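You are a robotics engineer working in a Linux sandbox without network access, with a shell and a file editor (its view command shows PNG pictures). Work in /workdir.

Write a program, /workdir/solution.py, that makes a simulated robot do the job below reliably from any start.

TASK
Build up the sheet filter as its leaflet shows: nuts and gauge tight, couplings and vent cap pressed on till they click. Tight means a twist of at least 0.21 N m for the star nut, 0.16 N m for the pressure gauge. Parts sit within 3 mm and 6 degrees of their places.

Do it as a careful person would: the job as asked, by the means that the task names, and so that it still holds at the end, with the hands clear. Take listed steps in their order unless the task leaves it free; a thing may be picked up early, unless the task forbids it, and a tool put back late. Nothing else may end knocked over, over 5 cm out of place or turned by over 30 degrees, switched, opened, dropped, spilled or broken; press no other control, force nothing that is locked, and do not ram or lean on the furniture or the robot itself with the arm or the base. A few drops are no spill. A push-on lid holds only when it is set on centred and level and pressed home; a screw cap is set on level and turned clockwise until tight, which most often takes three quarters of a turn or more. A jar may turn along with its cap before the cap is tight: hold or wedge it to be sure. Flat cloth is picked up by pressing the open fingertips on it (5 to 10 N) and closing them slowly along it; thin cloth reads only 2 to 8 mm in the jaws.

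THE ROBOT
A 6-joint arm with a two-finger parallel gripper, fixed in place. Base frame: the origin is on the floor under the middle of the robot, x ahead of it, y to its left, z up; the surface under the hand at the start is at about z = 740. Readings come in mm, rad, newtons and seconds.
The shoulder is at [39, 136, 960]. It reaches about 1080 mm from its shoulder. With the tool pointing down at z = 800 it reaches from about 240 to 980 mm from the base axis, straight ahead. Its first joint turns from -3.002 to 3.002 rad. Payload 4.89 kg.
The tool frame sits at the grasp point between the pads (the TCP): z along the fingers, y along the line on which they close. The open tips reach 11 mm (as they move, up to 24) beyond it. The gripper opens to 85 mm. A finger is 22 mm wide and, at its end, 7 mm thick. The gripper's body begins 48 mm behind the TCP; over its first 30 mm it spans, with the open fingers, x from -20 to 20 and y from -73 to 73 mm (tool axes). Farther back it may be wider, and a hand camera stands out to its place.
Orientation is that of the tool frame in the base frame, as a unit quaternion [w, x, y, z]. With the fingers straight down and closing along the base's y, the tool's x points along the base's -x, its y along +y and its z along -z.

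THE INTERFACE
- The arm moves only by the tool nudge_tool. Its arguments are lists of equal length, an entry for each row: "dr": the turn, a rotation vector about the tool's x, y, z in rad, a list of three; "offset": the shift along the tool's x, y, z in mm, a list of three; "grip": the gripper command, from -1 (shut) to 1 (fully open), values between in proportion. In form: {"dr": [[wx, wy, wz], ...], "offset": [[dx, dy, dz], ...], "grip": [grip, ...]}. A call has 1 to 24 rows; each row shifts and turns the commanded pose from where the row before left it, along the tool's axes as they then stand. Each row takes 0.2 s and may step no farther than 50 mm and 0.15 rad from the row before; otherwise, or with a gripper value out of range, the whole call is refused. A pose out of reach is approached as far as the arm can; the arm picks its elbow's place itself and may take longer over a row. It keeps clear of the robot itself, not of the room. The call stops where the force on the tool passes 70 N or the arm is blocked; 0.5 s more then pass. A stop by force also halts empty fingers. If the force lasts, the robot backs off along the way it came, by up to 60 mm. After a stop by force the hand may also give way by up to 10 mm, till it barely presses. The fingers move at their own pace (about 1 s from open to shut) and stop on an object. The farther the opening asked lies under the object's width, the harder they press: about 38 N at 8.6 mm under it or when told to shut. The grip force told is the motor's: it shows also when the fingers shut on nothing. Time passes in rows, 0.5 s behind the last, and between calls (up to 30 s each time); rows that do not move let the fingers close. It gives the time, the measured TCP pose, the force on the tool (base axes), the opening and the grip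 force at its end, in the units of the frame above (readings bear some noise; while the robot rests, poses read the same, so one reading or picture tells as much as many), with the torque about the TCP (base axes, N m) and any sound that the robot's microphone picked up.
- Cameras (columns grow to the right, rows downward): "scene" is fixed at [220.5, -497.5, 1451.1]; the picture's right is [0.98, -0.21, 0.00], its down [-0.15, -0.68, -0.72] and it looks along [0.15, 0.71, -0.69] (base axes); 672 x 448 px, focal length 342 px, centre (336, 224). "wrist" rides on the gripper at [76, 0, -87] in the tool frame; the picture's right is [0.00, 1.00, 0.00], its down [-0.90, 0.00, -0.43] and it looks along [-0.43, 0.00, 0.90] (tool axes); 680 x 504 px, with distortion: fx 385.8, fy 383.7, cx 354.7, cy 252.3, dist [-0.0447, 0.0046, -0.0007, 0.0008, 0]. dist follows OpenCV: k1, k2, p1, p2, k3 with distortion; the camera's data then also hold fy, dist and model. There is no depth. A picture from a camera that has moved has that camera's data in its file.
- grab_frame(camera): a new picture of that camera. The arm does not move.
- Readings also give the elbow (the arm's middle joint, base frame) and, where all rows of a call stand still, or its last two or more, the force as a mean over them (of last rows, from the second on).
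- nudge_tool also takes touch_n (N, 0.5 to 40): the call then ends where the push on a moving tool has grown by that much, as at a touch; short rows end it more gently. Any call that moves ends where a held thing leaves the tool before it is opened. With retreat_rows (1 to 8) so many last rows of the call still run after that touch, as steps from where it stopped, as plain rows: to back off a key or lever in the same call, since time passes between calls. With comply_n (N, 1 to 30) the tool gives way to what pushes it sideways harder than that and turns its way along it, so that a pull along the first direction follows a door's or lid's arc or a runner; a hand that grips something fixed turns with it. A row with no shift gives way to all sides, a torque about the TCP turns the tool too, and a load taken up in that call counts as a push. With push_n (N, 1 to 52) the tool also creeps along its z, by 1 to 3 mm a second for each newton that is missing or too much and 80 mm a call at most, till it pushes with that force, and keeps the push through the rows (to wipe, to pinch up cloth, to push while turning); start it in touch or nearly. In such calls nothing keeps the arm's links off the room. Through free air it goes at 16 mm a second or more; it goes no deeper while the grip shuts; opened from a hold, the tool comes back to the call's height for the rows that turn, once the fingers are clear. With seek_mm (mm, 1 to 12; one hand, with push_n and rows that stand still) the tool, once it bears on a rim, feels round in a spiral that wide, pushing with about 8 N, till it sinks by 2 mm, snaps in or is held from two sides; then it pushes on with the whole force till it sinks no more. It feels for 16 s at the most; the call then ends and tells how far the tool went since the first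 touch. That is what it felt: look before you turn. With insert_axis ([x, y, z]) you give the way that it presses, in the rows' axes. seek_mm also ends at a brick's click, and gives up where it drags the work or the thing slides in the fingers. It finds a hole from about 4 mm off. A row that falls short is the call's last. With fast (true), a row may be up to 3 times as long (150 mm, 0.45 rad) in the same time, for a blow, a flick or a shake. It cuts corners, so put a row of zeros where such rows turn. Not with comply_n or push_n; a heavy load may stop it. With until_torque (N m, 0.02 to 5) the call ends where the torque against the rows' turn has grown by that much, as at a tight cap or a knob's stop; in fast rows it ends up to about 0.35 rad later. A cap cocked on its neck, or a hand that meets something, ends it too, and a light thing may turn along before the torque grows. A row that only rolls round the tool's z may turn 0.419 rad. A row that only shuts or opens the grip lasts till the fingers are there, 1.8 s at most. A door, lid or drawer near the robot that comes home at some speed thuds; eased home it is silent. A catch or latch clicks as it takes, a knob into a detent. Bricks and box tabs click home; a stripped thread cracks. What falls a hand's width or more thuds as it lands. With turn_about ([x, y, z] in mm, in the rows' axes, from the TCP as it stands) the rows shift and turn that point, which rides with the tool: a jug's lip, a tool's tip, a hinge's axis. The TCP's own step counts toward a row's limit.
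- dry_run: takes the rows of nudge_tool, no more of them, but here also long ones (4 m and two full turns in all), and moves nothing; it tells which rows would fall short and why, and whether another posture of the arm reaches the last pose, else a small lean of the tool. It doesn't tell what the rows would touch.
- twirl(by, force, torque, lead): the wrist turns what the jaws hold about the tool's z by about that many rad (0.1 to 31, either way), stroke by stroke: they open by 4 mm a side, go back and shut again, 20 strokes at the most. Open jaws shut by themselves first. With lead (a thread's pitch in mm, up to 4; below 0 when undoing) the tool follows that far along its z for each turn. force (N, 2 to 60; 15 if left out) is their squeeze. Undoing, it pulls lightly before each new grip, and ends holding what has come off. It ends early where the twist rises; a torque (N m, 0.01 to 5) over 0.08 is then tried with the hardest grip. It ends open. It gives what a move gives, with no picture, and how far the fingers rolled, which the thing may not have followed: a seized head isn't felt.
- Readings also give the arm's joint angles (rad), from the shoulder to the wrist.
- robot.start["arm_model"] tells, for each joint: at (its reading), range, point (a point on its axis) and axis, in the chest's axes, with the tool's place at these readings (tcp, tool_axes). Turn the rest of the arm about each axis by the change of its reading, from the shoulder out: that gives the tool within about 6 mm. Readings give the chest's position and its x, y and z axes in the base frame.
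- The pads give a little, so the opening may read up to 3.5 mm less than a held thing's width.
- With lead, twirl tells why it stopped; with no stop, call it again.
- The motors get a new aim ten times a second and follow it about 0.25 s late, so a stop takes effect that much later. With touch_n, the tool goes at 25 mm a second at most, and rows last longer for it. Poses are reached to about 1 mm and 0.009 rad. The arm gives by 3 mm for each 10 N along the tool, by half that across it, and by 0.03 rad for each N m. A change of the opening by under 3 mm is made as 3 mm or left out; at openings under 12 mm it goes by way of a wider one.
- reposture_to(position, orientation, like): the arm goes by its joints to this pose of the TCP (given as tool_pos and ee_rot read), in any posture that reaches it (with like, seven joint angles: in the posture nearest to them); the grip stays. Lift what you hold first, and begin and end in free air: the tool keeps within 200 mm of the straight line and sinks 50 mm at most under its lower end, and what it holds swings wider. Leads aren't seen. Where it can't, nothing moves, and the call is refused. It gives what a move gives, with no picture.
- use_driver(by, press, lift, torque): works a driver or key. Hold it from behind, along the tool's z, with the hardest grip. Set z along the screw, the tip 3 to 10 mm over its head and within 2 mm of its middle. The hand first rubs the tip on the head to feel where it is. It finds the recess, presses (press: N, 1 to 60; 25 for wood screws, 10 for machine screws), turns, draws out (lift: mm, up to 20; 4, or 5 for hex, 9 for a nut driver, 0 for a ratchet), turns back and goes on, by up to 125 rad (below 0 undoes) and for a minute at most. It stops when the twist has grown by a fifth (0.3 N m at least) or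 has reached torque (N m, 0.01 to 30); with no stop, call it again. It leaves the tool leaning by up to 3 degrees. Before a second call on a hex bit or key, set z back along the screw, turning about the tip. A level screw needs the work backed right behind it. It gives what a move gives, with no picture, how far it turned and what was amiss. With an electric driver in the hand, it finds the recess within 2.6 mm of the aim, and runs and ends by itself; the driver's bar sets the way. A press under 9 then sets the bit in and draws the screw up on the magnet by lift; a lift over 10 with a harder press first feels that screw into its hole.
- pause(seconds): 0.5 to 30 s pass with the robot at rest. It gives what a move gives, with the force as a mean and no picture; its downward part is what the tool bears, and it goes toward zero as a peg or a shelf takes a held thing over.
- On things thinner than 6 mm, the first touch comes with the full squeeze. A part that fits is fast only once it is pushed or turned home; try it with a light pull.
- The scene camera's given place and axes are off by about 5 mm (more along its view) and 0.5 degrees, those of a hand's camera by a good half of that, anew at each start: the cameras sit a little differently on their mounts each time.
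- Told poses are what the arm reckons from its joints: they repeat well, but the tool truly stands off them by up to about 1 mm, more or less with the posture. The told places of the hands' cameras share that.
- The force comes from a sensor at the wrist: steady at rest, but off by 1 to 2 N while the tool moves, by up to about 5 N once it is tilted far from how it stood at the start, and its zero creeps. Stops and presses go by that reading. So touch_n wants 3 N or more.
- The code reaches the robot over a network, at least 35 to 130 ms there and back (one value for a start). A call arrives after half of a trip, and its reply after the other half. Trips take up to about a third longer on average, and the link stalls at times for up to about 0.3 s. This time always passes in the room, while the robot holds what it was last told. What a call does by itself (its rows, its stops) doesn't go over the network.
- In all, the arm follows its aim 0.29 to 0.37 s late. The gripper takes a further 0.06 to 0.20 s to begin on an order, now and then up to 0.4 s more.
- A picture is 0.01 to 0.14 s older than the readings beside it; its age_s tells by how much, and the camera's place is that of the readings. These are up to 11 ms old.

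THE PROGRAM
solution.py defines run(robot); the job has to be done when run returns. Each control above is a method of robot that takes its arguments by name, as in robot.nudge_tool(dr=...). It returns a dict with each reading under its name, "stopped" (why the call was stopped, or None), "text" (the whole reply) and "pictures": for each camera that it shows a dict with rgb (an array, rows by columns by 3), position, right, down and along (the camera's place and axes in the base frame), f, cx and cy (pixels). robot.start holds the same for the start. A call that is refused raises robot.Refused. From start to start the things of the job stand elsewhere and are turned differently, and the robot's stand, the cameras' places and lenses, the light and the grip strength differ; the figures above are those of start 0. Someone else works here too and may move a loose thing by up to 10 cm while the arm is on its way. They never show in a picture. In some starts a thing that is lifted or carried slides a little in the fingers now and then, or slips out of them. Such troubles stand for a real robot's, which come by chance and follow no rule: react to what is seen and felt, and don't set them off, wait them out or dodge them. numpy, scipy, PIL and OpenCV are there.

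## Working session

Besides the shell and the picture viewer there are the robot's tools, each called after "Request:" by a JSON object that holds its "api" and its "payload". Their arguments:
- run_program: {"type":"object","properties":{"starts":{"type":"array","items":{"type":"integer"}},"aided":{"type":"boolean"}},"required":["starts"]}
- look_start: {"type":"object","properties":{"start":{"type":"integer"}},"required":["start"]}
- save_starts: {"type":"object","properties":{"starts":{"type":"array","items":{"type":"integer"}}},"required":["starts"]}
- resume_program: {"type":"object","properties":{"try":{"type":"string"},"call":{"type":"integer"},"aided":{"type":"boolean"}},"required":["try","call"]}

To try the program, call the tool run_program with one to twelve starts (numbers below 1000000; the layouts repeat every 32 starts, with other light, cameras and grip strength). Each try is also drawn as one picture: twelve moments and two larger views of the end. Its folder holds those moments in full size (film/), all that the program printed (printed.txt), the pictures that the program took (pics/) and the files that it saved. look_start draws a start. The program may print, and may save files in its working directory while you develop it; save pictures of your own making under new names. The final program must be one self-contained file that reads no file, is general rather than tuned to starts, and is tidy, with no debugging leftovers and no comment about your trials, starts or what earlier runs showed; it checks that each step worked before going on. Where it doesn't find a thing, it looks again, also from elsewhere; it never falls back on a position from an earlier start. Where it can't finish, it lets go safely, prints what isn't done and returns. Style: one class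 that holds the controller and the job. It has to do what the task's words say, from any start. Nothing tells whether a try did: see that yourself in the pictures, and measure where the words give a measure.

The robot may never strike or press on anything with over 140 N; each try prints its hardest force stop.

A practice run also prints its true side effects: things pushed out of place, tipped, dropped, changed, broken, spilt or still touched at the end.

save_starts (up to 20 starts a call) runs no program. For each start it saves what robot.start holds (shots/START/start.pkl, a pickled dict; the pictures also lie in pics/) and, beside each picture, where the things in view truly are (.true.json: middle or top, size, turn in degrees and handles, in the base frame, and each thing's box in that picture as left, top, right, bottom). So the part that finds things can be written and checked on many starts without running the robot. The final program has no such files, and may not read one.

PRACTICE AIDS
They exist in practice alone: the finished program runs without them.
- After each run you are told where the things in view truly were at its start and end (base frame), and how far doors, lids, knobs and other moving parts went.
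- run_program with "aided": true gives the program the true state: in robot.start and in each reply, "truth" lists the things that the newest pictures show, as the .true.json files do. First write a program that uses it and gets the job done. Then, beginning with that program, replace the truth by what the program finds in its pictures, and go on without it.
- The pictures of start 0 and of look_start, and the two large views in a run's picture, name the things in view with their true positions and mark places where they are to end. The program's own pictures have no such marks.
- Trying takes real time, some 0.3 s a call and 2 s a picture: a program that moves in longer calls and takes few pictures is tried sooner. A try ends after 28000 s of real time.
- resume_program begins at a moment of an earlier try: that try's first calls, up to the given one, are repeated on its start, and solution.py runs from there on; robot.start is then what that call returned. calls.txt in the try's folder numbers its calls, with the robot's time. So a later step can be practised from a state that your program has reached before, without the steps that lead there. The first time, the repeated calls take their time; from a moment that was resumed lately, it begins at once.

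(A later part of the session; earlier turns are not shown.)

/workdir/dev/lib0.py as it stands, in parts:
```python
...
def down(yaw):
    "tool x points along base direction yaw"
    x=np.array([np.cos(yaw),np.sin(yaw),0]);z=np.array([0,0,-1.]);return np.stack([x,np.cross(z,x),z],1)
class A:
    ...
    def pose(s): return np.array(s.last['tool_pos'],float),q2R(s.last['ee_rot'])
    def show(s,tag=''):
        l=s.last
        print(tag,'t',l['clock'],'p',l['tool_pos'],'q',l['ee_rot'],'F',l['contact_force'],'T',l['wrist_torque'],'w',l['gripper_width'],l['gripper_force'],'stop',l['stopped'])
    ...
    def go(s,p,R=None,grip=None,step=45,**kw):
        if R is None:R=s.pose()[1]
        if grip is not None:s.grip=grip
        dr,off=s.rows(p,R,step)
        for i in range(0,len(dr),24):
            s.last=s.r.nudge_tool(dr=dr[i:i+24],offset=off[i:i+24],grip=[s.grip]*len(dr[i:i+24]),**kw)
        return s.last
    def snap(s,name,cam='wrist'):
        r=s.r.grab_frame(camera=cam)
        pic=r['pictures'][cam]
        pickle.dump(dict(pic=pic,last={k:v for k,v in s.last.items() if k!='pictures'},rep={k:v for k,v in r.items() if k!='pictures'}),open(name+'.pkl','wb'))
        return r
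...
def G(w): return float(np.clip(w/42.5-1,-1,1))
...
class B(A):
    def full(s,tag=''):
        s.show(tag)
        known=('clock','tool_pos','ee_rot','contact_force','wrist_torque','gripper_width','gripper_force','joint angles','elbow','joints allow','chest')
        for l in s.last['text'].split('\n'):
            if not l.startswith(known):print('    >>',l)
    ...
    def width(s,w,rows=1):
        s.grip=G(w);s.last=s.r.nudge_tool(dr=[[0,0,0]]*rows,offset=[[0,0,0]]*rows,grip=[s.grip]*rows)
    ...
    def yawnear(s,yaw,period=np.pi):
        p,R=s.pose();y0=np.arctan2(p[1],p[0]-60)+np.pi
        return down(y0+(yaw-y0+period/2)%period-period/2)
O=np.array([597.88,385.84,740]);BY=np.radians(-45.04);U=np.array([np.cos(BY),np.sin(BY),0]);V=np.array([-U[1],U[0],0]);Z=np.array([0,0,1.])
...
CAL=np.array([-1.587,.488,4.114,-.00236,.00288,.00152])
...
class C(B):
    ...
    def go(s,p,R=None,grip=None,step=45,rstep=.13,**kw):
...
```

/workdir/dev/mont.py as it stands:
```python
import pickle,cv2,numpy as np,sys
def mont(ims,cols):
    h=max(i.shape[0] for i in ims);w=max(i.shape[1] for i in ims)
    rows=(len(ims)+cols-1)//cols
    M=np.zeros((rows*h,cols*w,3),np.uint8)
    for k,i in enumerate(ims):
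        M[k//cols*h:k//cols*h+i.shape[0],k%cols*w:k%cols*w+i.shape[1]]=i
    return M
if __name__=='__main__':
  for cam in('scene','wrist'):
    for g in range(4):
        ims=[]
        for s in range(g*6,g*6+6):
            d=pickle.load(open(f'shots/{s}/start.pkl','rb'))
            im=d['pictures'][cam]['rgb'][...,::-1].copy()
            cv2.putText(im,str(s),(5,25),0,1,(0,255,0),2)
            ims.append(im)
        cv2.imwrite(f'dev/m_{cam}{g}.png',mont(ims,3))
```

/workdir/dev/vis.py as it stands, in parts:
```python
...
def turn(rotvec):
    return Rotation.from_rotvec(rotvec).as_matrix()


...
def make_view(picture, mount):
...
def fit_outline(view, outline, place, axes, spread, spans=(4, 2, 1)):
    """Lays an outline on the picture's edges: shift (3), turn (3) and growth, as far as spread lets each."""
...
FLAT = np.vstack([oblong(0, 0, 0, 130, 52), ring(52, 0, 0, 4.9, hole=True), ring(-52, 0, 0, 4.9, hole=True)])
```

```bash
cd /workdir; cut -c1-300 runs/010_start0/printed.txt
```

```text
(0, 0, 0) tool [-0.9 -0.1  0.4] cam [-0.9 -0.1  0.4] vis [-0.9 -0.1  0.4] obj [0. 0. 0.] [0.279, 0.356, 0.0, 2.196, 2.552, 1.571, 1.148]
(0.25, 0, 0) tool [-0.15 -0.2   0.4 ] cam [-0.25 -0.4   0.5 ] vis [-0.17 -0.35  0.37] obj [-0.09 -0.08  0.15] [0.278, 0.358, 0.0, 2.194, 2.55, 1.571, 1.148]
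(0.25, 0, 0) tool [-0.4 -0.2  0.4] cam [-0.5 -0.4  0.5] vis [-0.41 -0.31  0.36] obj [-0.08 -0.13  0.17] [0.278, 0.358, 0.0, 2.194, 2.55, 1.571, 1.148]
(0.25, 0, 0) tool [-0.65 -0.2   0.4 ] cam [-0.75 -0.4   0.5 ] vis [-0.68 -0.31  0.38] obj [-0.08 -0.12  0.14] [0.278, 0.358, 0.0, 2.194, 2.55, 1.571, 1.148]
(0.25, 0, 0) tool [-0.8 -0.2  0.4] cam [-1.  -0.4  0.5] vis [-0.91 -0.33  0.39] obj [-0.08 -0.11  0.14] [0.278, 0.358, 0.0, 2.194, 2.55, 1.571, 1.148]
(0.25, 0, 0) tool [-0.25 -0.5   0.4 ] cam [-0.25 -0.3   0.5 ] vis [-0.18 -0.57  0.33] obj [-0.06  0.28  0.15] [0.278, 0.358, 0.0, 2.192, 2.55, 1.571, 1.147]
(0.25, 0, 0) tool [-0.5 -0.5  0.4] cam [-0.5 -0.3  0.5] vis [-0.43 -0.52  0.32] obj [-0.05  0.24  0.17] [0.278, 0.358, 0.0, 2.192, 2.55, 1.571, 1.147]
(0, -0.25, 0) tool [-0.5  -0.25  0.4 ] cam [-0.5  -0.05  0.5 ] vis [-0.42 -0.26  0.34] obj [-0.06  0.23  0.15] [0.278, 0.358, 0.0, 2.192, 2.55, 1.571, 1.147]
(0, -0.25, 0) tool [-0.5  0.   0.4] cam [-0.5  0.2  0.5] vis [-0.42 -0.02  0.32] obj [-0.06  0.24  0.17] [0.278, 0.358, 0.0, 2.192, 2.55, 1.571, 1.147]
(0, -0.25, 0) tool [-0.4  -0.65  0.6 ] cam [-0.9  -0.65  0.6 ] vis [-0.6  -0.82  0.37] obj [-0.29  0.16  0.23] [0.276, 0.358, 0.0, 2.194, 2.55, 1.571, 1.145]
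(0, -0.25, 0) tool [-0.5 -0.4  0.6] cam [-1.  -0.4  0.5] vis [-0.65 -0.53  0.38] obj [-0.34  0.12  0.13] [0.276, 0.358, 0.0, 2.194, 2.55, 1.571, 1.145]
(0, -0.25, 0) tool [-0.5  -0.15  0.6 ] cam [-1.   -0.15  0.6 ] vis [-0.63 -0.28  0.37] obj [-0.36  0.13  0.24] [0.276, 0.358, 0.0, 2.194, 2.55, 1.571, 1.145]
(0, -0.25, 0) tool [-0.5  0.1  0.6] cam [-1.   0.1  0.6] vis [-0.64 -0.03  0.37] obj [-0.35  0.12  0.24] [0.276, 0.358, 0.0, 2.194, 2.55, 1.571, 1.145]
(0, 0, -0.5) tool [-0.8 -0.9  0. ] cam [-0.9 -0.8  0. ] vis [-0.78 -1.03 -0.16] obj [-0.11  0.22  0.18] [0.272, 0.358, 0.0, 2.196, 2.555, 1.571, 1.143]
(0, 0, -0.5) tool [-0.9 -0.9  0.5] cam [-1.  -0.7  0.5] vis [-0.86 -1.02  0.36] obj [-0.13  0.29  0.16] [0.274, 0.358, 0.0, 2.196, 2.553, 1.571, 1.143]
(0, 0, -0.5) tool [-0.7 -1.  -0.1] cam [-0.9 -0.9  0. ] vis [-0.81 -1.03 -0.15] obj [-0.09  0.07  0.18] [0.274, 0.361, 0.0, 2.197, 2.557, 1.571, 1.143]
(0, 0, 20) tool [-0.8  0.   0. ] cam [-1.2  0.1 -0.1] vis [-0.79 -0.03  0.19] obj [-0.26  0.16 -0.27] [0.276, 0.314, 0.0, 2.183, 2.498, 1.571, 1.145]
(0, 0, -20) tool [-0.9 -0.3 -0.1] cam [-0.8 -0.3  0. ] vis [-0.79 -0.47 -0.16] obj [-0.05  0.16  0.15] [0.274, 0.361, 0.0, 2.196, 2.557, 1.571, 1.145]
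(10, 10, 0) tool [-0.6 -0.2 -0.1] cam [-0.7 -0.2 -0.1] vis [-0.53 -0.41 -0.35] obj [-0.21  0.12  0.27] [0.29, 0.386, 0.0, 2.155, 2.539, 1.573, 1.159]
(-10, -10, 0) tool [-0.5 -0.3  0. ] cam [-0.6 -0.5  0. ] vis [-0.41 -0.46 -0.07] obj [-0.1   0.02  0.08] [0.274, 0.361, 0.0, 2.196, 2.559, 1.571, 1.145]
(-10, 0, 0) tool [-0.7 -0.3 -0.3] cam [-0.4 -0.5 -0.2] vis [-0.53 -0.59 -0.31] obj [0.17 0.05 0.18] [0.279, 0.349, 0.0, 2.22, 2.567, 1.571, 1.15]
(10, 0, 0) tool [-0.5 -0.2  0. ] cam [-0.6 -0.5  0.1] vis [-0.56 -0.63 -0.08] obj [-0.11  0.09  0.18] [0.274, 0.361, 0.0, 2.196, 2.555, 1.571, 1.145]
(0, 0, 5) tool [-0.8 -0.5  0.1] cam [-0.9 -0.6  0. ] vis [-0.79 -0.62 -0.05] obj [-0.16 -0.02  0.07] [0.274, 0.349, 0.0, 2.194, 2.541, 1.571, 1.145]
(0, 0, -5) tool [-0.6 -0.5  0.1] cam [-0.6 -0.3  0.1] vis [-0.51 -0.57 -0.04] obj [-0.04  0.28  0.15] [0.274, 0.361, 0.0, 2.196, 2.557, 1.571, 1.145]
(0, 0, -3) tool [-0.7 -0.2 -0.2] cam [-0.7 -0.4 -0.3] vis [-0.6  -0.61 -0.42] obj [-0.16  0.16  0.12] [0.274, 0.37, 0.0, 2.197, 2.566, 1.571, 1.145]
(0, 0, -3) tool [-0.6 -0.4 -0.4] cam [-0.6 -0.3 -0.5] vis [-0.55 -0.66 -0.6 ] obj [-0.14  0.3   0.1 ] [0.274, 0.377, 0.0, 2.199, 2.574, 1.571, 1.145]
```

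```bash
cd /workdir; ls; ls dev runs; cat dev/lib0.py
```

```text
dev
pics
runs
shots
solution.py
start0
dev:
a.png
b.png
ba.py
c.png
e1.py
lay.png
lib0.py
m_scene0.png
m_scene1.png
m_scene2.png
m_scene3.png
m_wrist0.png
m_wrist1.png
m_wrist2.png
m_wrist3.png
mont.py
rect.py
t.py
t3.py
tab.py
tab2.py
tri.py
vis.py
vw.py

runs:
003_start5
004_start0
005_start0
006_start0
007_start0
008_start0
009_start0
010_start0
import numpy as np, cv2, pickle
from scipy.spatial.transform import Rotation as Rot
def q2R(q): return Rot.from_quat([q[1],q[2],q[3],q[0]]).as_matrix()
def R2q(R):
    q=Rot.from_matrix(R).as_quat(); return [float(q[3]),float(q[0]),float(q[1]),float(q[2])]
def down(yaw):
    "tool x points along base direction yaw"
    x=np.array([np.cos(yaw),np.sin(yaw),0]);z=np.array([0,0,-1.]);return np.stack([x,np.cross(z,x),z],1)
class A:
    def __init__(s,robot):
        s.r=robot;s.last=robot.start;s.grip=1.;s.n=0
    def pose(s): return np.array(s.last['tool_pos'],float),q2R(s.last['ee_rot'])
    def show(s,tag=''):
        l=s.last
        print(tag,'t',l['clock'],'p',l['tool_pos'],'q',l['ee_rot'],'F',l['contact_force'],'T',l['wrist_torque'],'w',l['gripper_width'],l['gripper_force'],'stop',l['stopped'])
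    def rows(s,p,R,step=45,rstep=.13):
        p0,R0=s.pose()
        rv=Rot.from_matrix(R0.T@R).as_rotvec();d=np.array(p)-p0
        n=max(1,int(np.ceil(np.linalg.norm(d)/step)),int(np.ceil(np.linalg.norm(rv)/rstep)))
        dr=[];off=[];Rc=R0
        for i in range(n):
            off.append((Rc.T@d/n).tolist());dr.append((rv/n).tolist());Rc=Rc@Rot.from_rotvec(rv/n).as_matrix()
        return dr,off
    def go(s,p,R=None,grip=None,step=45,**kw):
        if R is None:R=s.pose()[1]
        if grip is not None:s.grip=grip
        dr,off=s.rows(p,R,step)
        for i in range(0,len(dr),24):
            s.last=s.r.nudge_tool(dr=dr[i:i+24],offset=off[i:i+24],grip=[s.grip]*len(dr[i:i+24]),**kw)
        return s.last
    def snap(s,name,cam='wrist'):
        r=s.r.grab_frame(camera=cam)
        pic=r['pictures'][cam]
        pickle.dump(dict(pic=pic,last={k:v for k,v in s.last.items() if k!='pictures'},rep={k:v for k,v in r.items() if k!='pictures'}),open(name+'.pkl','wb'))
        return r
    def lookpose(s,cam,target,up=(0,0,1)):
        al=np.array(target,float)-cam;al/=np.linalg.norm(al)
        dn=-np.array(up,float);dn-=al*(al@dn);dn/=np.linalg.norm(dn)
        ri=np.cross(dn,al)
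        Cb=np.stack([ri,dn,al],1)
        Ct=np.array([[0,1,0],[-.9026,0,-.4305],[-.4305,0,.9026]]).T
        R=Cb@Ct.T
        return np.array(cam)-R@np.array([76,0,-87.]),R
def Kof(p): return np.array([[p['f'],0,p['cx']],[0,p.get('fy',p['f']),p['cy']],[0,0,1.]])
def Cof(p): return np.stack([p['right'],p['down'],p['along']],1)
def rays(p,uv):
    uv=np.array(uv,float).reshape(-1,1,2)
    n=cv2.undistortPoints(uv,Kof(p),np.array(p.get('dist',np.zeros(5)),float)).reshape(-1,2)
    return np.c_[n,np.ones(len(n))]@Cof(p).T
def onz(p,uv,z):
    d=rays(p,uv);return p['position']+d*((z-p['position'][2])/d[:,2])[:,None]
def proj(p,X):
    X=np.array(X,float);sh=X.shape[:-1]
    c=(X.reshape(-1,3)-p['position'])@Cof(p)
    x=c[:,0]/c[:,2];y=c[:,1]/c[:,2];k1,k2,p1,p2,k3=p.get('dist',np.zeros(5));r2=x*x+y*y
    g=1+k1*r2+k2*r2*r2
    xd=x*g+2*p1*x*y+p2*(r2+2*x*x);yd=y*g+p1*(r2+2*y*y)+2*p2*x*y
    return np.stack([xd*p['f']+p['cx'],yd*p.get('fy',p['f'])+p['cy']],-1).reshape(sh+(2,))
def G(w): return float(np.clip(w/42.5-1,-1,1))
def reach(w): return 11+np.sqrt(57.1**2-(w/2-4.9)**2)-43.0
class B(A):
    def full(s,tag=''):
        s.show(tag)
        known=('clock','tool_pos','ee_rot','contact_force','wrist_torque','gripper_width','gripper_force','joint angles','elbow','joints allow','chest')
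        for l in s.last['text'].split('\n'):
            if not l.startswith(known):print('    >>',l)
    def fine(s,p,R,n=3,tol=.15):
        for i in range(n+1):
            s.go(p,R)
            p1,R1=s.pose()
            if np.linalg.norm(p1-p)<tol and Rot.from_matrix(R1.T@R).magnitude()<.003:break
        return i
    def width(s,w,rows=1):
        s.grip=G(w);s.last=s.r.nudge_tool(dr=[[0,0,0]]*rows,offset=[[0,0,0]]*rows,grip=[s.grip]*rows)
    def still(s,rows=3,**kw):
        s.last=s.r.nudge_tool(dr=[[0,0,0]]*rows,offset=[[0,0,0]]*rows,grip=[s.grip]*rows,**kw)
    def yawnear(s,yaw,period=np.pi):
        p,R=s.pose();y0=np.arctan2(p[1],p[0]-60)+np.pi
        return down(y0+(yaw-y0+period/2)%period-period/2)
O=np.array([597.88,385.84,740]);BY=np.radians(-45.04);U=np.array([np.cos(BY),np.sin(BY),0]);V=np.array([-U[1],U[0],0]);Z=np.array([0,0,1.])
np.set_printoptions(precision=2,suppress=True,linewidth=200)
CAL=np.array([-1.587,.488,4.114,-.00236,.00288,.00152])
def cor(p,x=CAL):
    x=np.array(x);C=Cof(p);q=dict(p);q['position']=p['position']+C@x[:3];C=C@Rot.from_rotvec(x[3:6]).as_matrix();q['right'],q['down'],q['along']=C.T;return q
def intool(p):
    q=dict(p);q['position']=np.array([76.2,0,-86.9]);q['right'],q['down'],q['along']=np.array([[0,1,0],[-.9026,0,-.4305],[-.4305,0,.9026]]);return cor(q)
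def circ(p,c,r,win=2.5,n=48):
    c=np.array(c,float);a=np.arange(n)*2*np.pi/n;D=np.c_[np.cos(a),np.sin(a),0*a]
    img=np.sqrt(p['rgb'].astype(np.float32))
    for w in (win,win*.6,1.):
        t=np.linspace(-w,w,41)
        X=c+D[:,None]*(r+t)[None,:,None]
        m=proj(p,X).astype(np.float32)
        pr=cv2.remap(img,m[...,0],m[...,1],cv2.INTER_CUBIC)
        pr=cv2.GaussianBlur(pr,(0,0),sigmaX=.3/(t[1]-t[0]),sigmaY=.7)
        g=np.linalg.norm(np.gradient(pr,axis=1),axis=2)
        k=g[:,1:-1].argmax(1)+1;i=np.arange(n)
        d=t[k]+(t[1]-t[0])*np.clip(.5*(g[i,k-1]-g[i,k+1])/(g[i,k-1]-2*g[i,k]+g[i,k+1]-1e-9),-1,1)
        A=np.c_[D[:,:2],np.ones(n)];W=np.ones(n)
        for _ in range(6):
            x=np.linalg.lstsq(A*W[:,None],d*W,rcond=None)[0];e=d-A@x;W=1/np.sqrt(1+(e/.25)**2)**1.5
        c[:2]+=x[:2];r+=x[2]
    return c,r,np.mean(np.abs(e)<.3)
class C(B):
    def __init__(s,robot):
        super().__init__(robot);s.pc,s.Rc=s.pose()
        s.grip=G(s.last['gripper_width']-(3 if s.last['gripper_force']>5 else 0)-(6 if s.last['gripper_force']>28 else 0))
    def sync(s): s.pc,s.Rc=s.pose()
    def go(s,p,R=None,grip=None,step=45,rstep=.13,**kw):
        if R is None:R=s.Rc
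        p=np.array(p,float);p0,R0=s.pc,s.Rc
        rv=Rot.from_matrix(R0.T@R).as_rotvec();d=p-p0
        n=max(1,int(np.ceil(np.linalg.norm(d)/step)),int(np.ceil(np.linalg.norm(rv)/rstep)))
        dr=[];off=[];Rc=R0
        for i in range(n):
            off.append((Rc.T@d/n).tolist());dr.append((rv/n).tolist());Rc=Rc@Rot.from_rotvec(rv/n).as_matrix()
        for i in range(0,n,24):
            s.last=s.r.nudge_tool(dr=dr[i:i+24],offset=off[i:i+24],grip=[s.grip]*len(dr[i:i+24]),**kw)
            if s.last['stopped'] or 'push_n' in kw:
                pm,Rm=s.pose()
                if 'touch_n' in kw and np.linalg.norm(d)>0:
                    f=(pm-p0)@d/(d@d);s.pc=p0+f*d;s.Rc=R0@Rot.from_rotvec(rv*f).as_matrix()
                else:s.sync()
                return s.last
        s.pc,s.Rc=p,R
        return s.last
    def fine(s,p,R,n=3,tol=.3):
        p=np.array(p,float);s.go(p,R)
        for i in range(n):
            e=s.pose()[0]-p;e[2]=0
            if np.linalg.norm(e)<tol:break
            s.go(s.pc-e,R)
        return i
    def up(s,z): s.go([*s.pc[:2],z])
    def holes(s,name,zt):
        pic=intool(s.snap(name)['pictures']['wrist'])
        h=[circ(pic,[x,0,zt],5) for x in(52,-52)];print('holes',h)
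        return h[0][0],h[1][0]
```

```bash
cd /workdir; cat dev/vis.py; cat dev/e1.py; cat dev/vw.py
```

```text
from collections import namedtuple

import cv2
import numpy as np
from scipy.spatial.transform import Rotation

UP = np.array([0.0, 0.0, 1.0])
View = namedtuple("View", "rgb soft origin axes focal centre dist")


def turn(rotvec):
    return Rotation.from_rotvec(rotvec).as_matrix()


def heading(angle):
    return np.array([np.cos(angle), np.sin(angle), 0.0])


def make_view(picture, mount):
    rgb = picture["rgb"].astype(np.float32)
    axes = np.column_stack([picture["right"], picture["down"], picture["along"]])
    view = View(rgb, np.sqrt(rgb + 4), np.array(picture["position"], float), axes,
                np.array([picture["f"], picture.get("fy", picture["f"])]),
                np.array([picture["cx"], picture["cy"]]), picture.get("dist", np.zeros(5)))
    return remount(view, mount)


def remount(view, mount):
    return view._replace(origin=view.origin + view.axes @ mount[:3], axes=view.axes @ turn(mount[3:6]))


def project(view, points):
    local = (points - view.origin) @ view.axes
    depth = np.maximum(local[..., 2], 1.0)
    x, y = np.clip(local[..., 0] / depth, -1.5, 1.5), np.clip(local[..., 1] / depth, -1.5, 1.5)
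    k1, k2, p1, p2, k3 = view.dist
    r2 = x * x + y * y
    gain = 1 + r2 * (k1 + r2 * (k2 + r2 * k3))
    bent = [x * gain + 2 * p1 * x * y + p2 * (r2 + 2 * x * x), y * gain + p1 * (r2 + 2 * y * y) + 2 * p2 * x * y]
    return np.stack(bent, -1) * view.focal + view.centre


def lookup(image, pixels, how=cv2.INTER_LINEAR):
    return cv2.remap(image, pixels.astype(np.float32), None, how, borderMode=cv2.BORDER_REPLICATE)


def ring(x, y, z, radius, count=32, hole=False):
    angle = (np.arange(count) + 0.5) * 2 * np.pi / count
    out = np.column_stack([np.cos(angle), np.sin(angle), np.zeros(count)])
    return np.hstack([[x, y, z] + radius * out, -out if hole else out])


def border(corners, z, gap=2.5):
    rows = []
    corners = np.array(corners, float)
    for a, b in zip(corners, np.roll(corners, -1, 0)):
        length = np.linalg.norm(b - a)
        along = (b - a) / length
        count = max(1, round((length - 2) / gap))
        for s in 1 + (np.arange(count) + 0.5) * (length - 2) / count:
            rows.append([*(a + s * along), z, along[1], -along[0], 0])
    return np.array(rows)


def oblong(x, y, z, length, width, gap=2.5):
    return border(np.array([[1, 1], [-1, 1], [-1, -1], [1, -1]]) * [length / 2, width / 2] + [x, y], z, gap)


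def find_edges(view, points, normals, span, first=0.4):
    """Pixels of the first clear edge met along each normal, the normals in the picture, and which were found."""
    at = project(view, points)
    tangent = project(view, points + np.cross(UP, normals)) - at
    across = np.column_stack([tangent[:, 1], -tangent[:, 0]]) / (np.linalg.norm(tangent, axis=1)[:, None] + 1e-9)
    scale = np.sum((project(view, points + normals) - at) * across, 1)
    across *= np.sign(scale)[:, None]
    reach = np.maximum(np.abs(scale) * span, 2.0)
    steps = np.arange(-reach.max() - 1, reach.max() + 1.01, 0.25)
    line = at[:, None] + steps[None, :, None] * across[:, None]
    side = across[:, None, ::-1] * [1, -1]
    profile = sum(lookup(view.soft, line + k * side, cv2.INTER_CUBIC) for k in (-1, 0, 1)) / 3
    profile = cv2.GaussianBlur(profile, (13, 1), 2.0)
    slope = np.linalg.norm(np.gradient(profile, axis=1), axis=2) * 4
    middle = slope[:, 1:-1] * (np.abs(steps[1:-1]) <= reach[:, None])
    peak = (middle >= slope[:, :-2]) & (middle > slope[:, 2:]) & (middle > 0.3)
    peak &= middle >= first * (middle * peak).max(1, keepdims=True)
    k, i = peak.argmax(1) + 1, np.arange(len(at))
    left, top, right = slope[i, k - 1], slope[i, k], slope[i, k + 1]
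    shift = steps[k] + 0.125 * np.clip((left - right) / np.minimum(left - 2 * top + right, -1e-6), -1, 1)
    inside = np.all((at > 4) & (at < np.array(view.rgb.shape[1::-1]) - 5), 1)
    return at + shift[:, None] * across, across, peak.any(1) & inside


def solve(residual, x, prior, spread, scale, rounds=4):
    """Robust Gauss-Newton fit of x, which is held to its prior by the given spreads."""
    for _ in range(rounds):
        r = residual(x)
        jacobian = np.column_stack([(residual(x + step) - r) * 1e3 for step in np.diag(spread * 1e-3)])
        weight = 1 / (1 + (r / scale) ** 2) ** 2
        normal = jacobian.T @ (jacobian * weight[:, None]) + np.eye(len(x))
        x = x - spread * np.linalg.solve(normal, jacobian.T @ (r * weight) + (x - prior) / spread)
    return x


def fit_outline(view, outline, place, axes, spread, spans=(4, 2, 1)):
    """Lays an outline on the picture's edges: shift (3), turn (3) and growth, as far as spread lets each."""
    spread = np.array(spread, float) + 1e-6
    x = np.zeros(7)

    def posed(x):
        turned = axes @ turn(x[3:6])
        normals = outline[:, 3:] @ turned.T
        return place + axes @ x[:3] + outline[:, :3] @ turned.T + x[6] * normals, normals

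    for span in spans:
        edges, across, found = find_edges(view, *posed(x), span)

        def residual(x):
            return np.sum((project(view, posed(x)[0]) - edges) * across, 1) * found

        pixel = view.focal[0] / np.linalg.norm(place - view.origin)
        x = solve(residual, x, np.zeros(7), spread, max(0.8, 0.6 * span * pixel))
    return place + axes @ x[:3], axes @ turn(x[3:6]), found & (np.abs(residual(x)) < 1.0), x[6]


FLAT = np.vstack([oblong(0, 0, 0, 130, 52), ring(52, 0, 0, 4.9, hole=True), ring(-52, 0, 0, 4.9, hole=True)])
def run(robot):
    a=C(robot)
    R=down(np.radians(130));a.go([472,257,900],R);a.go([472,257,790],R);a.still(2)
    base=None
    seq=[(0,0,0)]+[(.25,0,0)]*6+[(0,-.25,0)]*6+[(0,0,-.5)]*3+[(0,0,20),(0,0,-20),(10,10,0),(-10,-10,0),(-10,0,0),(10,0,0),(0,0,5),(0,0,-5),(0,0,-3),(0,0,-3)]
    for d in seq:
        a.go(a.pc+d,R)
        pic=a.snap('x')['pictures']['wrist'];v=make_view(pic,CAL)
        c,A,ok,g=fit_outline(v,FLAT,np.array([472,257,752.]),turn([0,0,np.radians(-50)]),[3,3,3,.02,.02,.03,.3])
        rel=R@np.array([[0,1,0],[-.9026,0,-.4305],[-.4305,0,.9026]]).T@v.axes.T@(v.origin-c)
        row=np.r_[a.pose()[0]-a.pc,pic['position']-a.pc,rel-a.pc,c]
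        if base is None:base=row.copy();base[:3]=0;base[3:6]-=row[:3];base[6:9]-=row[:3]
        r=row-base
        print(d,'tool',r[:3],'cam',r[3:6],'vis',r[6:9],'obj',r[9:],a.last['joint angles'])
import sys,pickle,cv2,numpy as np
from mont import mont
# usage: vw.py out cols scale rot files...
out,cols,sc,rot=sys.argv[1],int(sys.argv[2]),float(sys.argv[3]),int(sys.argv[4])
ims=[]
for f in sys.argv[5:]:
    im=pickle.load(open(f,'rb'))['pic']['rgb'][...,::-1].copy() if f.endswith('pkl') else cv2.imread(f)
    if rot: im=im[::-1,::-1].copy()
    im=cv2.resize(im,None,fx=sc,fy=sc,interpolation=cv2.INTER_CUBIC if sc>=1 else cv2.INTER_AREA)
    cv2.putText(im,f.split('/')[-1][:-4],(5,20),0,.6,(0,255,0),2)
    ims.append(im)
cv2.imwrite(out,mont(ims,cols))
```

View /workdir/start0/pics/000_scene.png

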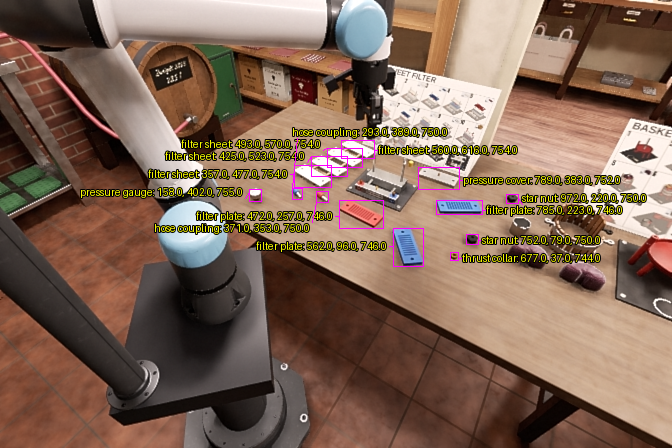

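View /workdir/start0/pics/000_wrist.png

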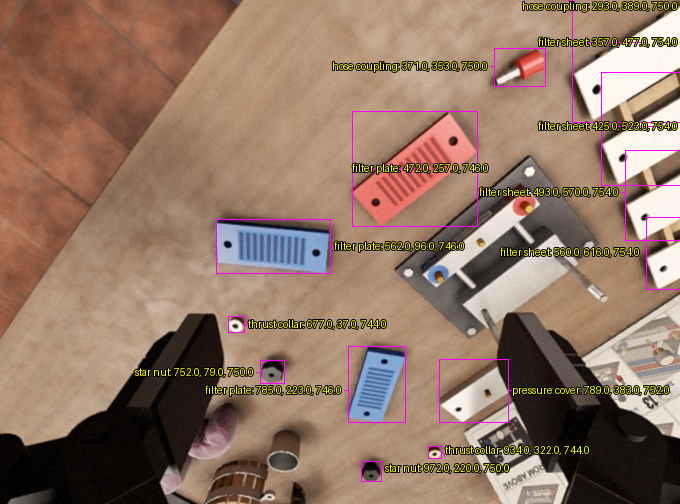

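```bash
cd /workdir; ls shots/0 shots/0/pics; cat shots/0/pics/*scene*.true.json | head -c 5000; echo; cat runs/010_start0/calls.txt | head; python -c "
import pickle
s=pickle.load(open('shots/0/start.pkl','rb'))
print(s.keys());print(s['arm_model']);print(s['text'])"
```

```text
shots/0:
pics
start.pkl

shots/0/pics:
000_scene.json
000_scene.png
000_scene.true.json
000_wrist.json
000_wrist.png
000_wrist.true.json
{"time_s": 0.0, "things": [{"name": "filter sheet", "centre": [357.0, 477.0, 754.0], "size": [130.0, 52.0, 4.0], "yaw": -56.0, "tilt": 0, "foot_top_z": [752.0, 756.0], "box": [294, 165, 331, 187]}, {"name": "filter plate", "centre": [562.0, 96.0, 746.0], "size": [130.0, 52.0, 12.0], "yaw": 84.0, "tilt": 0, "foot_top_z": [740.0, 752.0], "box": [393, 228, 423, 266]}, {"name": "filter sheet", "centre": [425.0, 523.0, 754.0], "size": [130.0, 52.0, 4.0], "yaw": -56.0, "tilt": 0, "foot_top_z": [752.0, 756.0], "box": [311, 156, 347, 176]}, {"name": "filter plate", "centre": [472.0, 257.0, 746.0], "size": [130.0, 52.0, 12.0], "yaw": -50.0, "tilt": 0, "foot_top_z": [740.0, 752.0], "box": [339, 200, 383, 228]}, {"name": "filter sheet", "centre": [493.0, 570.0, 754.0], "size": [130.0, 52.0, 4.0], "yaw": -56.0, "tilt": 0, "foot_top_z": [752.0, 756.0], "box": [327, 148, 362, 167]}, {"name": "filter plate", "centre": [785.0, 223.0, 746.0], "size": [130.0, 52.0, 12.0], "yaw": -13.0, "tilt": 0, "foot_top_z": [740.0, 752.0], "box": [436, 200, 482, 214]}, {"name": "filter sheet", "centre": [560.0, 616.0, 754.0], "size": [130.0, 52.0, 4.0], "yaw": -56.0, "tilt": 0, "foot_top_z": [752.0, 756.0], "box": [341, 140, 374, 158]}, {"name": "pressure cover", "centre": [789.0, 383.0, 752.0], "size": [130.0, 52.0, 25.0], "yaw": 136.0, "tilt": 0, "foot_top_z": [740.0, 765.0], "box": [418,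 167, 459, 189]}, {"name": "thrust collar", "centre": [934.0, 322.0, 744.0], "size": [19.0, 19.0, 9.0], "yaw": -93.0, "tilt": 0, "foot_top_z": [740.0, 749.0]}, {"name": "thrust collar", "centre": [677.0, 37.0, 744.0], "size": [19.0, 19.0, 9.0], "yaw": 88.0, "tilt": 0, "foot_top_z": [740.0, 749.0], "box": [450, 252, 458, 260]}, {"name": "star nut", "centre": [752.0, 79.0, 750.0], "size": [32.0, 28.0, 20.0], "yaw": 137.0, "tilt": 0, "foot_top_z": [740.0, 760.0], "box": [466, 234, 478, 244]}, {"name": "star nut", "centre": [972.0, 220.0, 750.0], "size": [32.0, 28.0, 20.0], "yaw": -116.0, "tilt": 0, "foot_top_z": [740.0, 760.0], "box": [506, 194, 518, 203]}, {"name": "pressure gauge", "centre": [158.0, 402.0, 755.0], "size": [36.0, 36.0, 30.0], "yaw": -73.0, "tilt": 0, "foot_top_z": [740.0, 770.0], "box": [249, 189, 261, 201]}, {"name": "hose coupling", "centre": [371.0, 353.0, 750.0], "size": [21.0, 21.0, 44.0], "yaw": -63.0, "tilt": 90, "foot_top_z": [740.0, 761.0], "box": [316, 191, 328, 202]}, {"name": "hose coupling", "centre": [293.0, 389.0, 750.0], "size": [21.0, 21.0, 44.0], "yaw": -71.0, "tilt": 90, "foot_top_z": [740.0, 761.0], "box": [292, 188, 302, 199]}]}
1 2.1 s nudge_tool
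2 3.4 s nudge_tool
3 4.5 s nudge_tool
4 5.4 s nudge_tool
5 5.5 s grab_frame
6 6.4 s nudge_tool
7 6.4 s grab_frame
8 7.4 s nudge_tool
9 7.4 s grab_frame
10 8.3 s nudge_tool
dict_keys(['stopped', 'text', 'clock', 'tool_pos', 'ee_rot', 'contact_force', 'wrist_torque', 'gripper_width', 'gripper_force', 'joint angles', 'elbow', 'chest position', 'chest axes', 'pictures', 'arm_model'])
{'at': [0.15237, -0.18466, 0.0, 1.89997, 1.71653, 1.57115, 0.15219], 'range': [[-2.96706, 2.96706], [-1.65806, 1.95477], [0.0, 0.0], [0.03491, 2.86234], [-1.15192, 4.76475], [-2.96706, 2.96706], [-3.05433, 3.05433]], 'point': [[60.0, 0.0, 0.0], [39.0, 136.4, 0.0], [39.0, 136.4, 0.0], [-18.2, -4.9, 417.8], [365.2, 54.0, 361.3], [345.9, 179.5, 361.3], [444.9, 194.7, 261.4]], 'axis': [[0.0, 0.0, 1.0], [-0.1518, 0.9884, 0.0], [0.0, 0.0, 0.0], [-0.1518, 0.9884, 0.0], [0.1518, -0.9884, 0.0], [-0.9884, -0.1518, -0.0011], [0.0012, -0.0002, -1.0]], 'slides': [False, False, False, False, False, False, False], 'tcp': [445.1, 194.6, 119.4], 'tool_axes': [[-1.0, -0.0002, -0.0012], [-0.0002, 1.0, -0.0002], [0.0012, -0.0002, -1.0]]}
clock: 0.0
tool_pos: [445.2, 194.7, 1079.4]
ee_rot: [0.001, 0.0, 1.0, 0.0]
contact_force: [0.0, 0.0, 0.0]
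wrist_torque: [0.0, 0.0, 0.0]
gripper_width: 85.2
gripper_force: 0.0
joint angles: [0.152, -0.185, 0.0, 1.901, 1.716, 1.571, 0.152]
elbow: [-17.9, -5.1, 1377.9]
chest position: [-0.3, 0.1, 960.1]
chest axes: [[1.0, 0.0, 0.0], [0.0, 1.0, 0.0], [0.0, 0.0, 1.0]]
```

```bash
cd /workdir; cat > dev/lib1.py <<'EOF'
CT=np.array([[0,1,0],[-.9026,0,-.4305],[-.4305,0,.9026]]).T
class D(C):
    def view(s,name):
        r=s.snap(name);s.truth=r.get('truth',[]);return make_view(r['pictures']['wrist'],CAL)
    def near(s,name,c):
        tr=s.truth['things'] if isinstance(s.truth,dict) else s.truth
        t=[t for t in tr if t['name']==name];t.sort(key=lambda t:np.hypot(*(np.array(t['centre'][:2])-c[:2])))
        return t[0]
    def over(s,p,R,z=920,**kw):
        if s.pc[2]<z: s.go([*s.pc[:2],z])
        s.go([p[0],p[1],max(z,p[2])],R)
        if p[2]<z: s.go(p,R,**kw)
    def pickflat(s,name,c,yaw,ztop,tipz,sq,tag):
        c=np.array(c,float)
        s.grip=G(66)
        R=s.yawnear(np.radians(yaw));s.over([*c,ztop+100],R)
        v=s.view(tag+'a');t=s.near(name,c)
        if np.hypot(*(np.array(t['centre'][:2])-c))>4:
            print('moved',t);return s.pickflat(name,t['centre'][:2],t['yaw'],ztop,tipz,sq,tag)
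        cc,A,ok,g=fit_outline(v,FLAT,np.array([*t['centre'][:2],ztop]),turn([0,0,np.radians(t['yaw'])]),[3,3,0,0,0,.03,.3])
        print(tag,'fit',cc,np.degrees(np.arctan2(A[1,0],A[0,0])),ok.mean(),g)
        R=s.yawnear(np.arctan2(A[1,0],A[0,0]))
        s.go([*cc[:2],tipz+40],R);s.go([*cc[:2],tipz+20.6],R,touch_n=8);s.show('down')
        s.width(52-sq);s.show('closed')
        s.go([*cc[:2],920],R)
    def inhand(s,tag):
        v=s.view(tag);p,R=s.pose()
        cc,A,ok,g=fit_outline(v,FLAT,p+R@[0,0,13],R@np.diag([1,-1,-1.]),[5,2,5,.03,.1,.05,.3],(5,3,1.5,1))
        loc=R.T@(cc-p);Al=R.T@A
        print(tag,'inhand',loc,np.degrees(Rot.from_matrix(Al@np.diag([1,-1,-1.])).as_rotvec()),ok.mean(),g)
        return loc,Al
    def placeflat(s,thick,level,tag):
        R=down(BY+np.pi);s.over([*O[:2],910],R)
        loc,Al=s.inhand(tag+'h')
        want=turn([0,0,BY+np.pi]);R=want@Al.T
        at=lambda h:O+Z*(h+thick)-R@loc
        s.go(at(140),R);s.go(at(132),R);print('err',s.pose()[0]-s.pc)
        s.go(at(level-1.5),R,touch_n=6);s.full('in');print(tag,'bottom at',(s.pose()[0]+R@loc)[2]-740-thick,'want',level)
        for k in range(6):
            h=(s.pose()[0]+R@loc)[2]-740-thick
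            if h<level+2:break
            d=[U,-U,V,-V,U+V,-U-V][k]*.9
            s.go(s.pc+Z*2,R);s.go(at(h+2)+d,R);s.go(at(level-1.5)+d,R,touch_n=6);s.show('retry');print('bottom at',(s.pose()[0]+R@loc)[2]-740-thick)
        s.snap(tag+'d')
        s.width(62);s.full('open');s.go([*s.pc[:2],920],R)
EOF
cat > dev/e1.py <<'EOF'
def run(robot):
    a=D(robot)
    sheets=[(357,477),(425,523),(493,570),(560,616)]
    plates=[((562,96),84),((472,257),-50),((785,223),-13)]
    level=38
    for i in range(4):
        a.pickflat('filter sheet',sheets[i],-56,756,750.5,3,'s%d'%i);a.placeflat(4,level,'s%d'%i);level+=4
        if i<3:
            a.pickflat('filter plate',*plates[i],752,743,6,'p%d'%i);a.placeflat(12,level,'p%d'%i);level+=12
    a.pickflat('pressure cover',(789,383),136,754,745,6,'c');a.placeflat(14,level,'c')
    a.snap('end')
EOF
cat dev/lib0.py dev/vis.py dev/lib1.py dev/e1.py > solution.py
```

```text
(no output)
```

Request:
{"api": "run_program", "payload": {"starts": [0], "aided": true}}

```text
start 0: the program ran to its end; ended at 437 s after 276 calls; force stops 0; side effects: none; picture: runs/011_start0/film.png
truly, at the start (base frame, mm): filter sheet middle [357.0, 477.0, 754.0], turned -56.0 degrees; filter plate middle [562.0, 96.0, 746.0], turned 84.0 degrees; filter sheet middle [425.0, 523.0, 754.0], turned -56.0 degrees; filter plate middle [472.0, 257.0, 746.0], turned -50.0 degrees; filter sheet middle [493.0, 570.0, 754.0], turned -56.0 degrees; filter plate middle [785.0, 223.0, 746.0], turned -13.0 degrees; filter sheet middle [560.0, 616.0, 754.0], turned -56.0 degrees; pressure cover middle [789.0, 383.0, 752.0], turned 136.0 degrees; thrust collar middle [934.0, 322.0, 744.0], turned -93.0 degrees; thrust collar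 middle [677.0, 37.0, 744.0], turned 88.0 degrees; star nut middle [752.0, 79.0, 750.0], turned 137.0 degrees; star nut middle [972.0, 220.0, 750.0], turned -116.0 degrees; pressure gauge middle [158.0, 402.0, 755.0], turned -73.0 degrees; hose coupling middle [371.0, 353.0, 750.0], turned -63.0 degrees; hose coupling middle [293.0, 389.0, 750.0], turned -71.0 degrees
truly, at the end (base frame, mm): filter sheet middle [357.0, 477.0, 754.0], turned -56.0 degrees; filter plate middle [562.0, 96.0, 746.0], turned 84.0 degrees; filter sheet middle [425.0, 523.0, 754.0], turned -56.0 degrees; filter plate middle [472.0, 257.0, 746.0], turned -50.0 degrees; filter sheet middle [493.0, 570.0, 754.0], turned -56.0 degrees; filter plate middle [785.0, 223.0, 746.0], turned -13.0 degrees; filter sheet middle [560.0, 616.0, 754.0], turned -56.0 degrees; pressure cover middle [789.0, 383.0, 752.0], turned 136.0 degrees; thrust collar middle [677.0, 37.0, 744.0], turned 88.0 degrees; star nut middle [752.0, 79.0, 750.0], turned 137.0 degrees; star nut middle [972.0, 220.0, 750.0], turned -116.0 degrees; pressure gauge middle [158.0, 402.0, 755.0], turned -73.0 degrees; hose coupling middle [371.0, 353.0, 750.0], turned -63.0 degrees; hose coupling middle [293.0, 389.0, 750.0], turned -71.0 degrees; vent cap middle [725.0, 480.0, 749.0], turned -147.0 degrees; sheet rest middle [459.0, 547.0, 746.0], turned -56.0 degrees
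[381.3, 481.0, 929.5] q [0.033, 0.91, 0.413, -0.026] F [1.0, -0.1, 0.8] T [0.04, 0.14, 0.0] w 49.2 0.1 stop None
bottom at 174.3287817931057
retry t 355.1 p [379.6, 482.4, 929.1] q [0.033, 0.91, 0.413, -0.026] F [1.0, 0.0, 0.5] T [0.01, 0.15, 0.0] w 49.2 0.0 stop None
bottom at 173.9287817931057
retry t 361.5 p [380.3, 480.3, 929.4] q [0.033, 0.91, 0.413, -0.026] F [1.4, 0.0, -0.1] T [0.01, 0.19, 0.0] w 49.2 0.0 stop None
bottom at 174.22878179310567
retry t 367.9 p [381.1, 483.1, 929.7] q [0.033, 0.91, 0.413, -0.026] F [0.7, 0.2, 0.9] T [-0.01, 0.09, -0.01] w 49.2 0.0 stop None
bottom at 174.52878179310574
open t 369.2 p [381.0, 483.0, 929.6] q [0.033, 0.91, 0.413, -0.026] F [0.8, 0.1, 1.0] T [0.01, 0.11, 0.0] w 62.4 0.1 stop None
    >> mean force: [0.89, 0.28, 0.79]
c fit [789. 383. 754.] 136.0 0.0 0.0
down t 376.5 p [381.4, 469.9, 855.2] q [0.031, 0.911, 0.409, -0.029] F [1.0, 0.0, 0.4] T [0.01, 0.14, 0.0] w 66.4 0.0 stop None
closed t 377.8 p [381.5, 469.9, 855.2] q [0.031, 0.911, 0.409, -0.029] F [0.6, -0.1, 0.8] T [0.03, 0.09, 0.0] w 46.4 0.1 stop None
ch inhand [-8.46 -1.56 23.88] [ 0.9  -2.87  2.2 ] 0.17475728155339806 -0.34831312281475546
err [-208.55 -104.83  104.8 ]
in t 390.9 p [383.2, 282.8, 971.9] q [-0.053, -0.417, 0.907, -0.032] F [1.2, 0.2, 0.7] T [-0.01, 0.17, -0.02] w 46.4 0.1 stop None
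c bottom at 193.60201233781254 want 90
retry t 398.1 p [384.1, 284.1, 971.7] q [-0.053, -0.417, 0.907, -0.032] F [1.0, 0.0, 0.9] T [0.03, 0.15, -0.01] w 46.4 0.2 stop None
bottom at 193.4020123378126
retry t 405.3 p [383.1, 282.8, 971.8] q [-0.053, -0.417, 0.907, -0.032] F [1.4, -0.3, 0.6] T [0.06, 0.19, 0.0] w 46.4 0.1 stop None
bottom at 193.50201233781252
retry t 412.5 p [382.9, 284.3, 971.8] q [-0.053, -0.417, 0.907, -0.032] F [1.1, -0.1, 1.0] T [0.03, 0.15, -0.02] w 46.4 0.2 stop None
bottom at 193.50201233781252
retry t 419.7 p [384.3, 282.9, 971.9] q [-0.053, -0.417, 0.907, -0.032] F [1.2, 0.0, 1.0] T [0.02, 0.15, 0.0] w 46.4 0.1 stop None
bottom at 193.60201233781254
retry t 426.9 p [383.6, 284.7, 971.3] q [-0.053, -0.417, 0.907, -0.032] F [1.2, -0.2, 0.6] T [0.04, 0.17, -0.03] w 46.4 0.0 stop None
bottom at 193.00201233781252
retry t 434.1 p [384.1, 282.5, 971.9] q [-0.053, -0.417, 0.907, -0.032] F [0.8, 0.0, 0.6] T [0.0, 0.11, 0.0] w 46.4 0.1 stop None
bottom at 193.60201233781254
open t 435.7 p [384.0, 282.5, 971.9] q [-0.053, -0.417, 0.907, -0.032] F [1.0, 0.0, 0.6] T [0.0, 0.15, 0.0] w 62.4 0.0 stop None
    >> mean force: [1.0, 0.07, 0.43]
```

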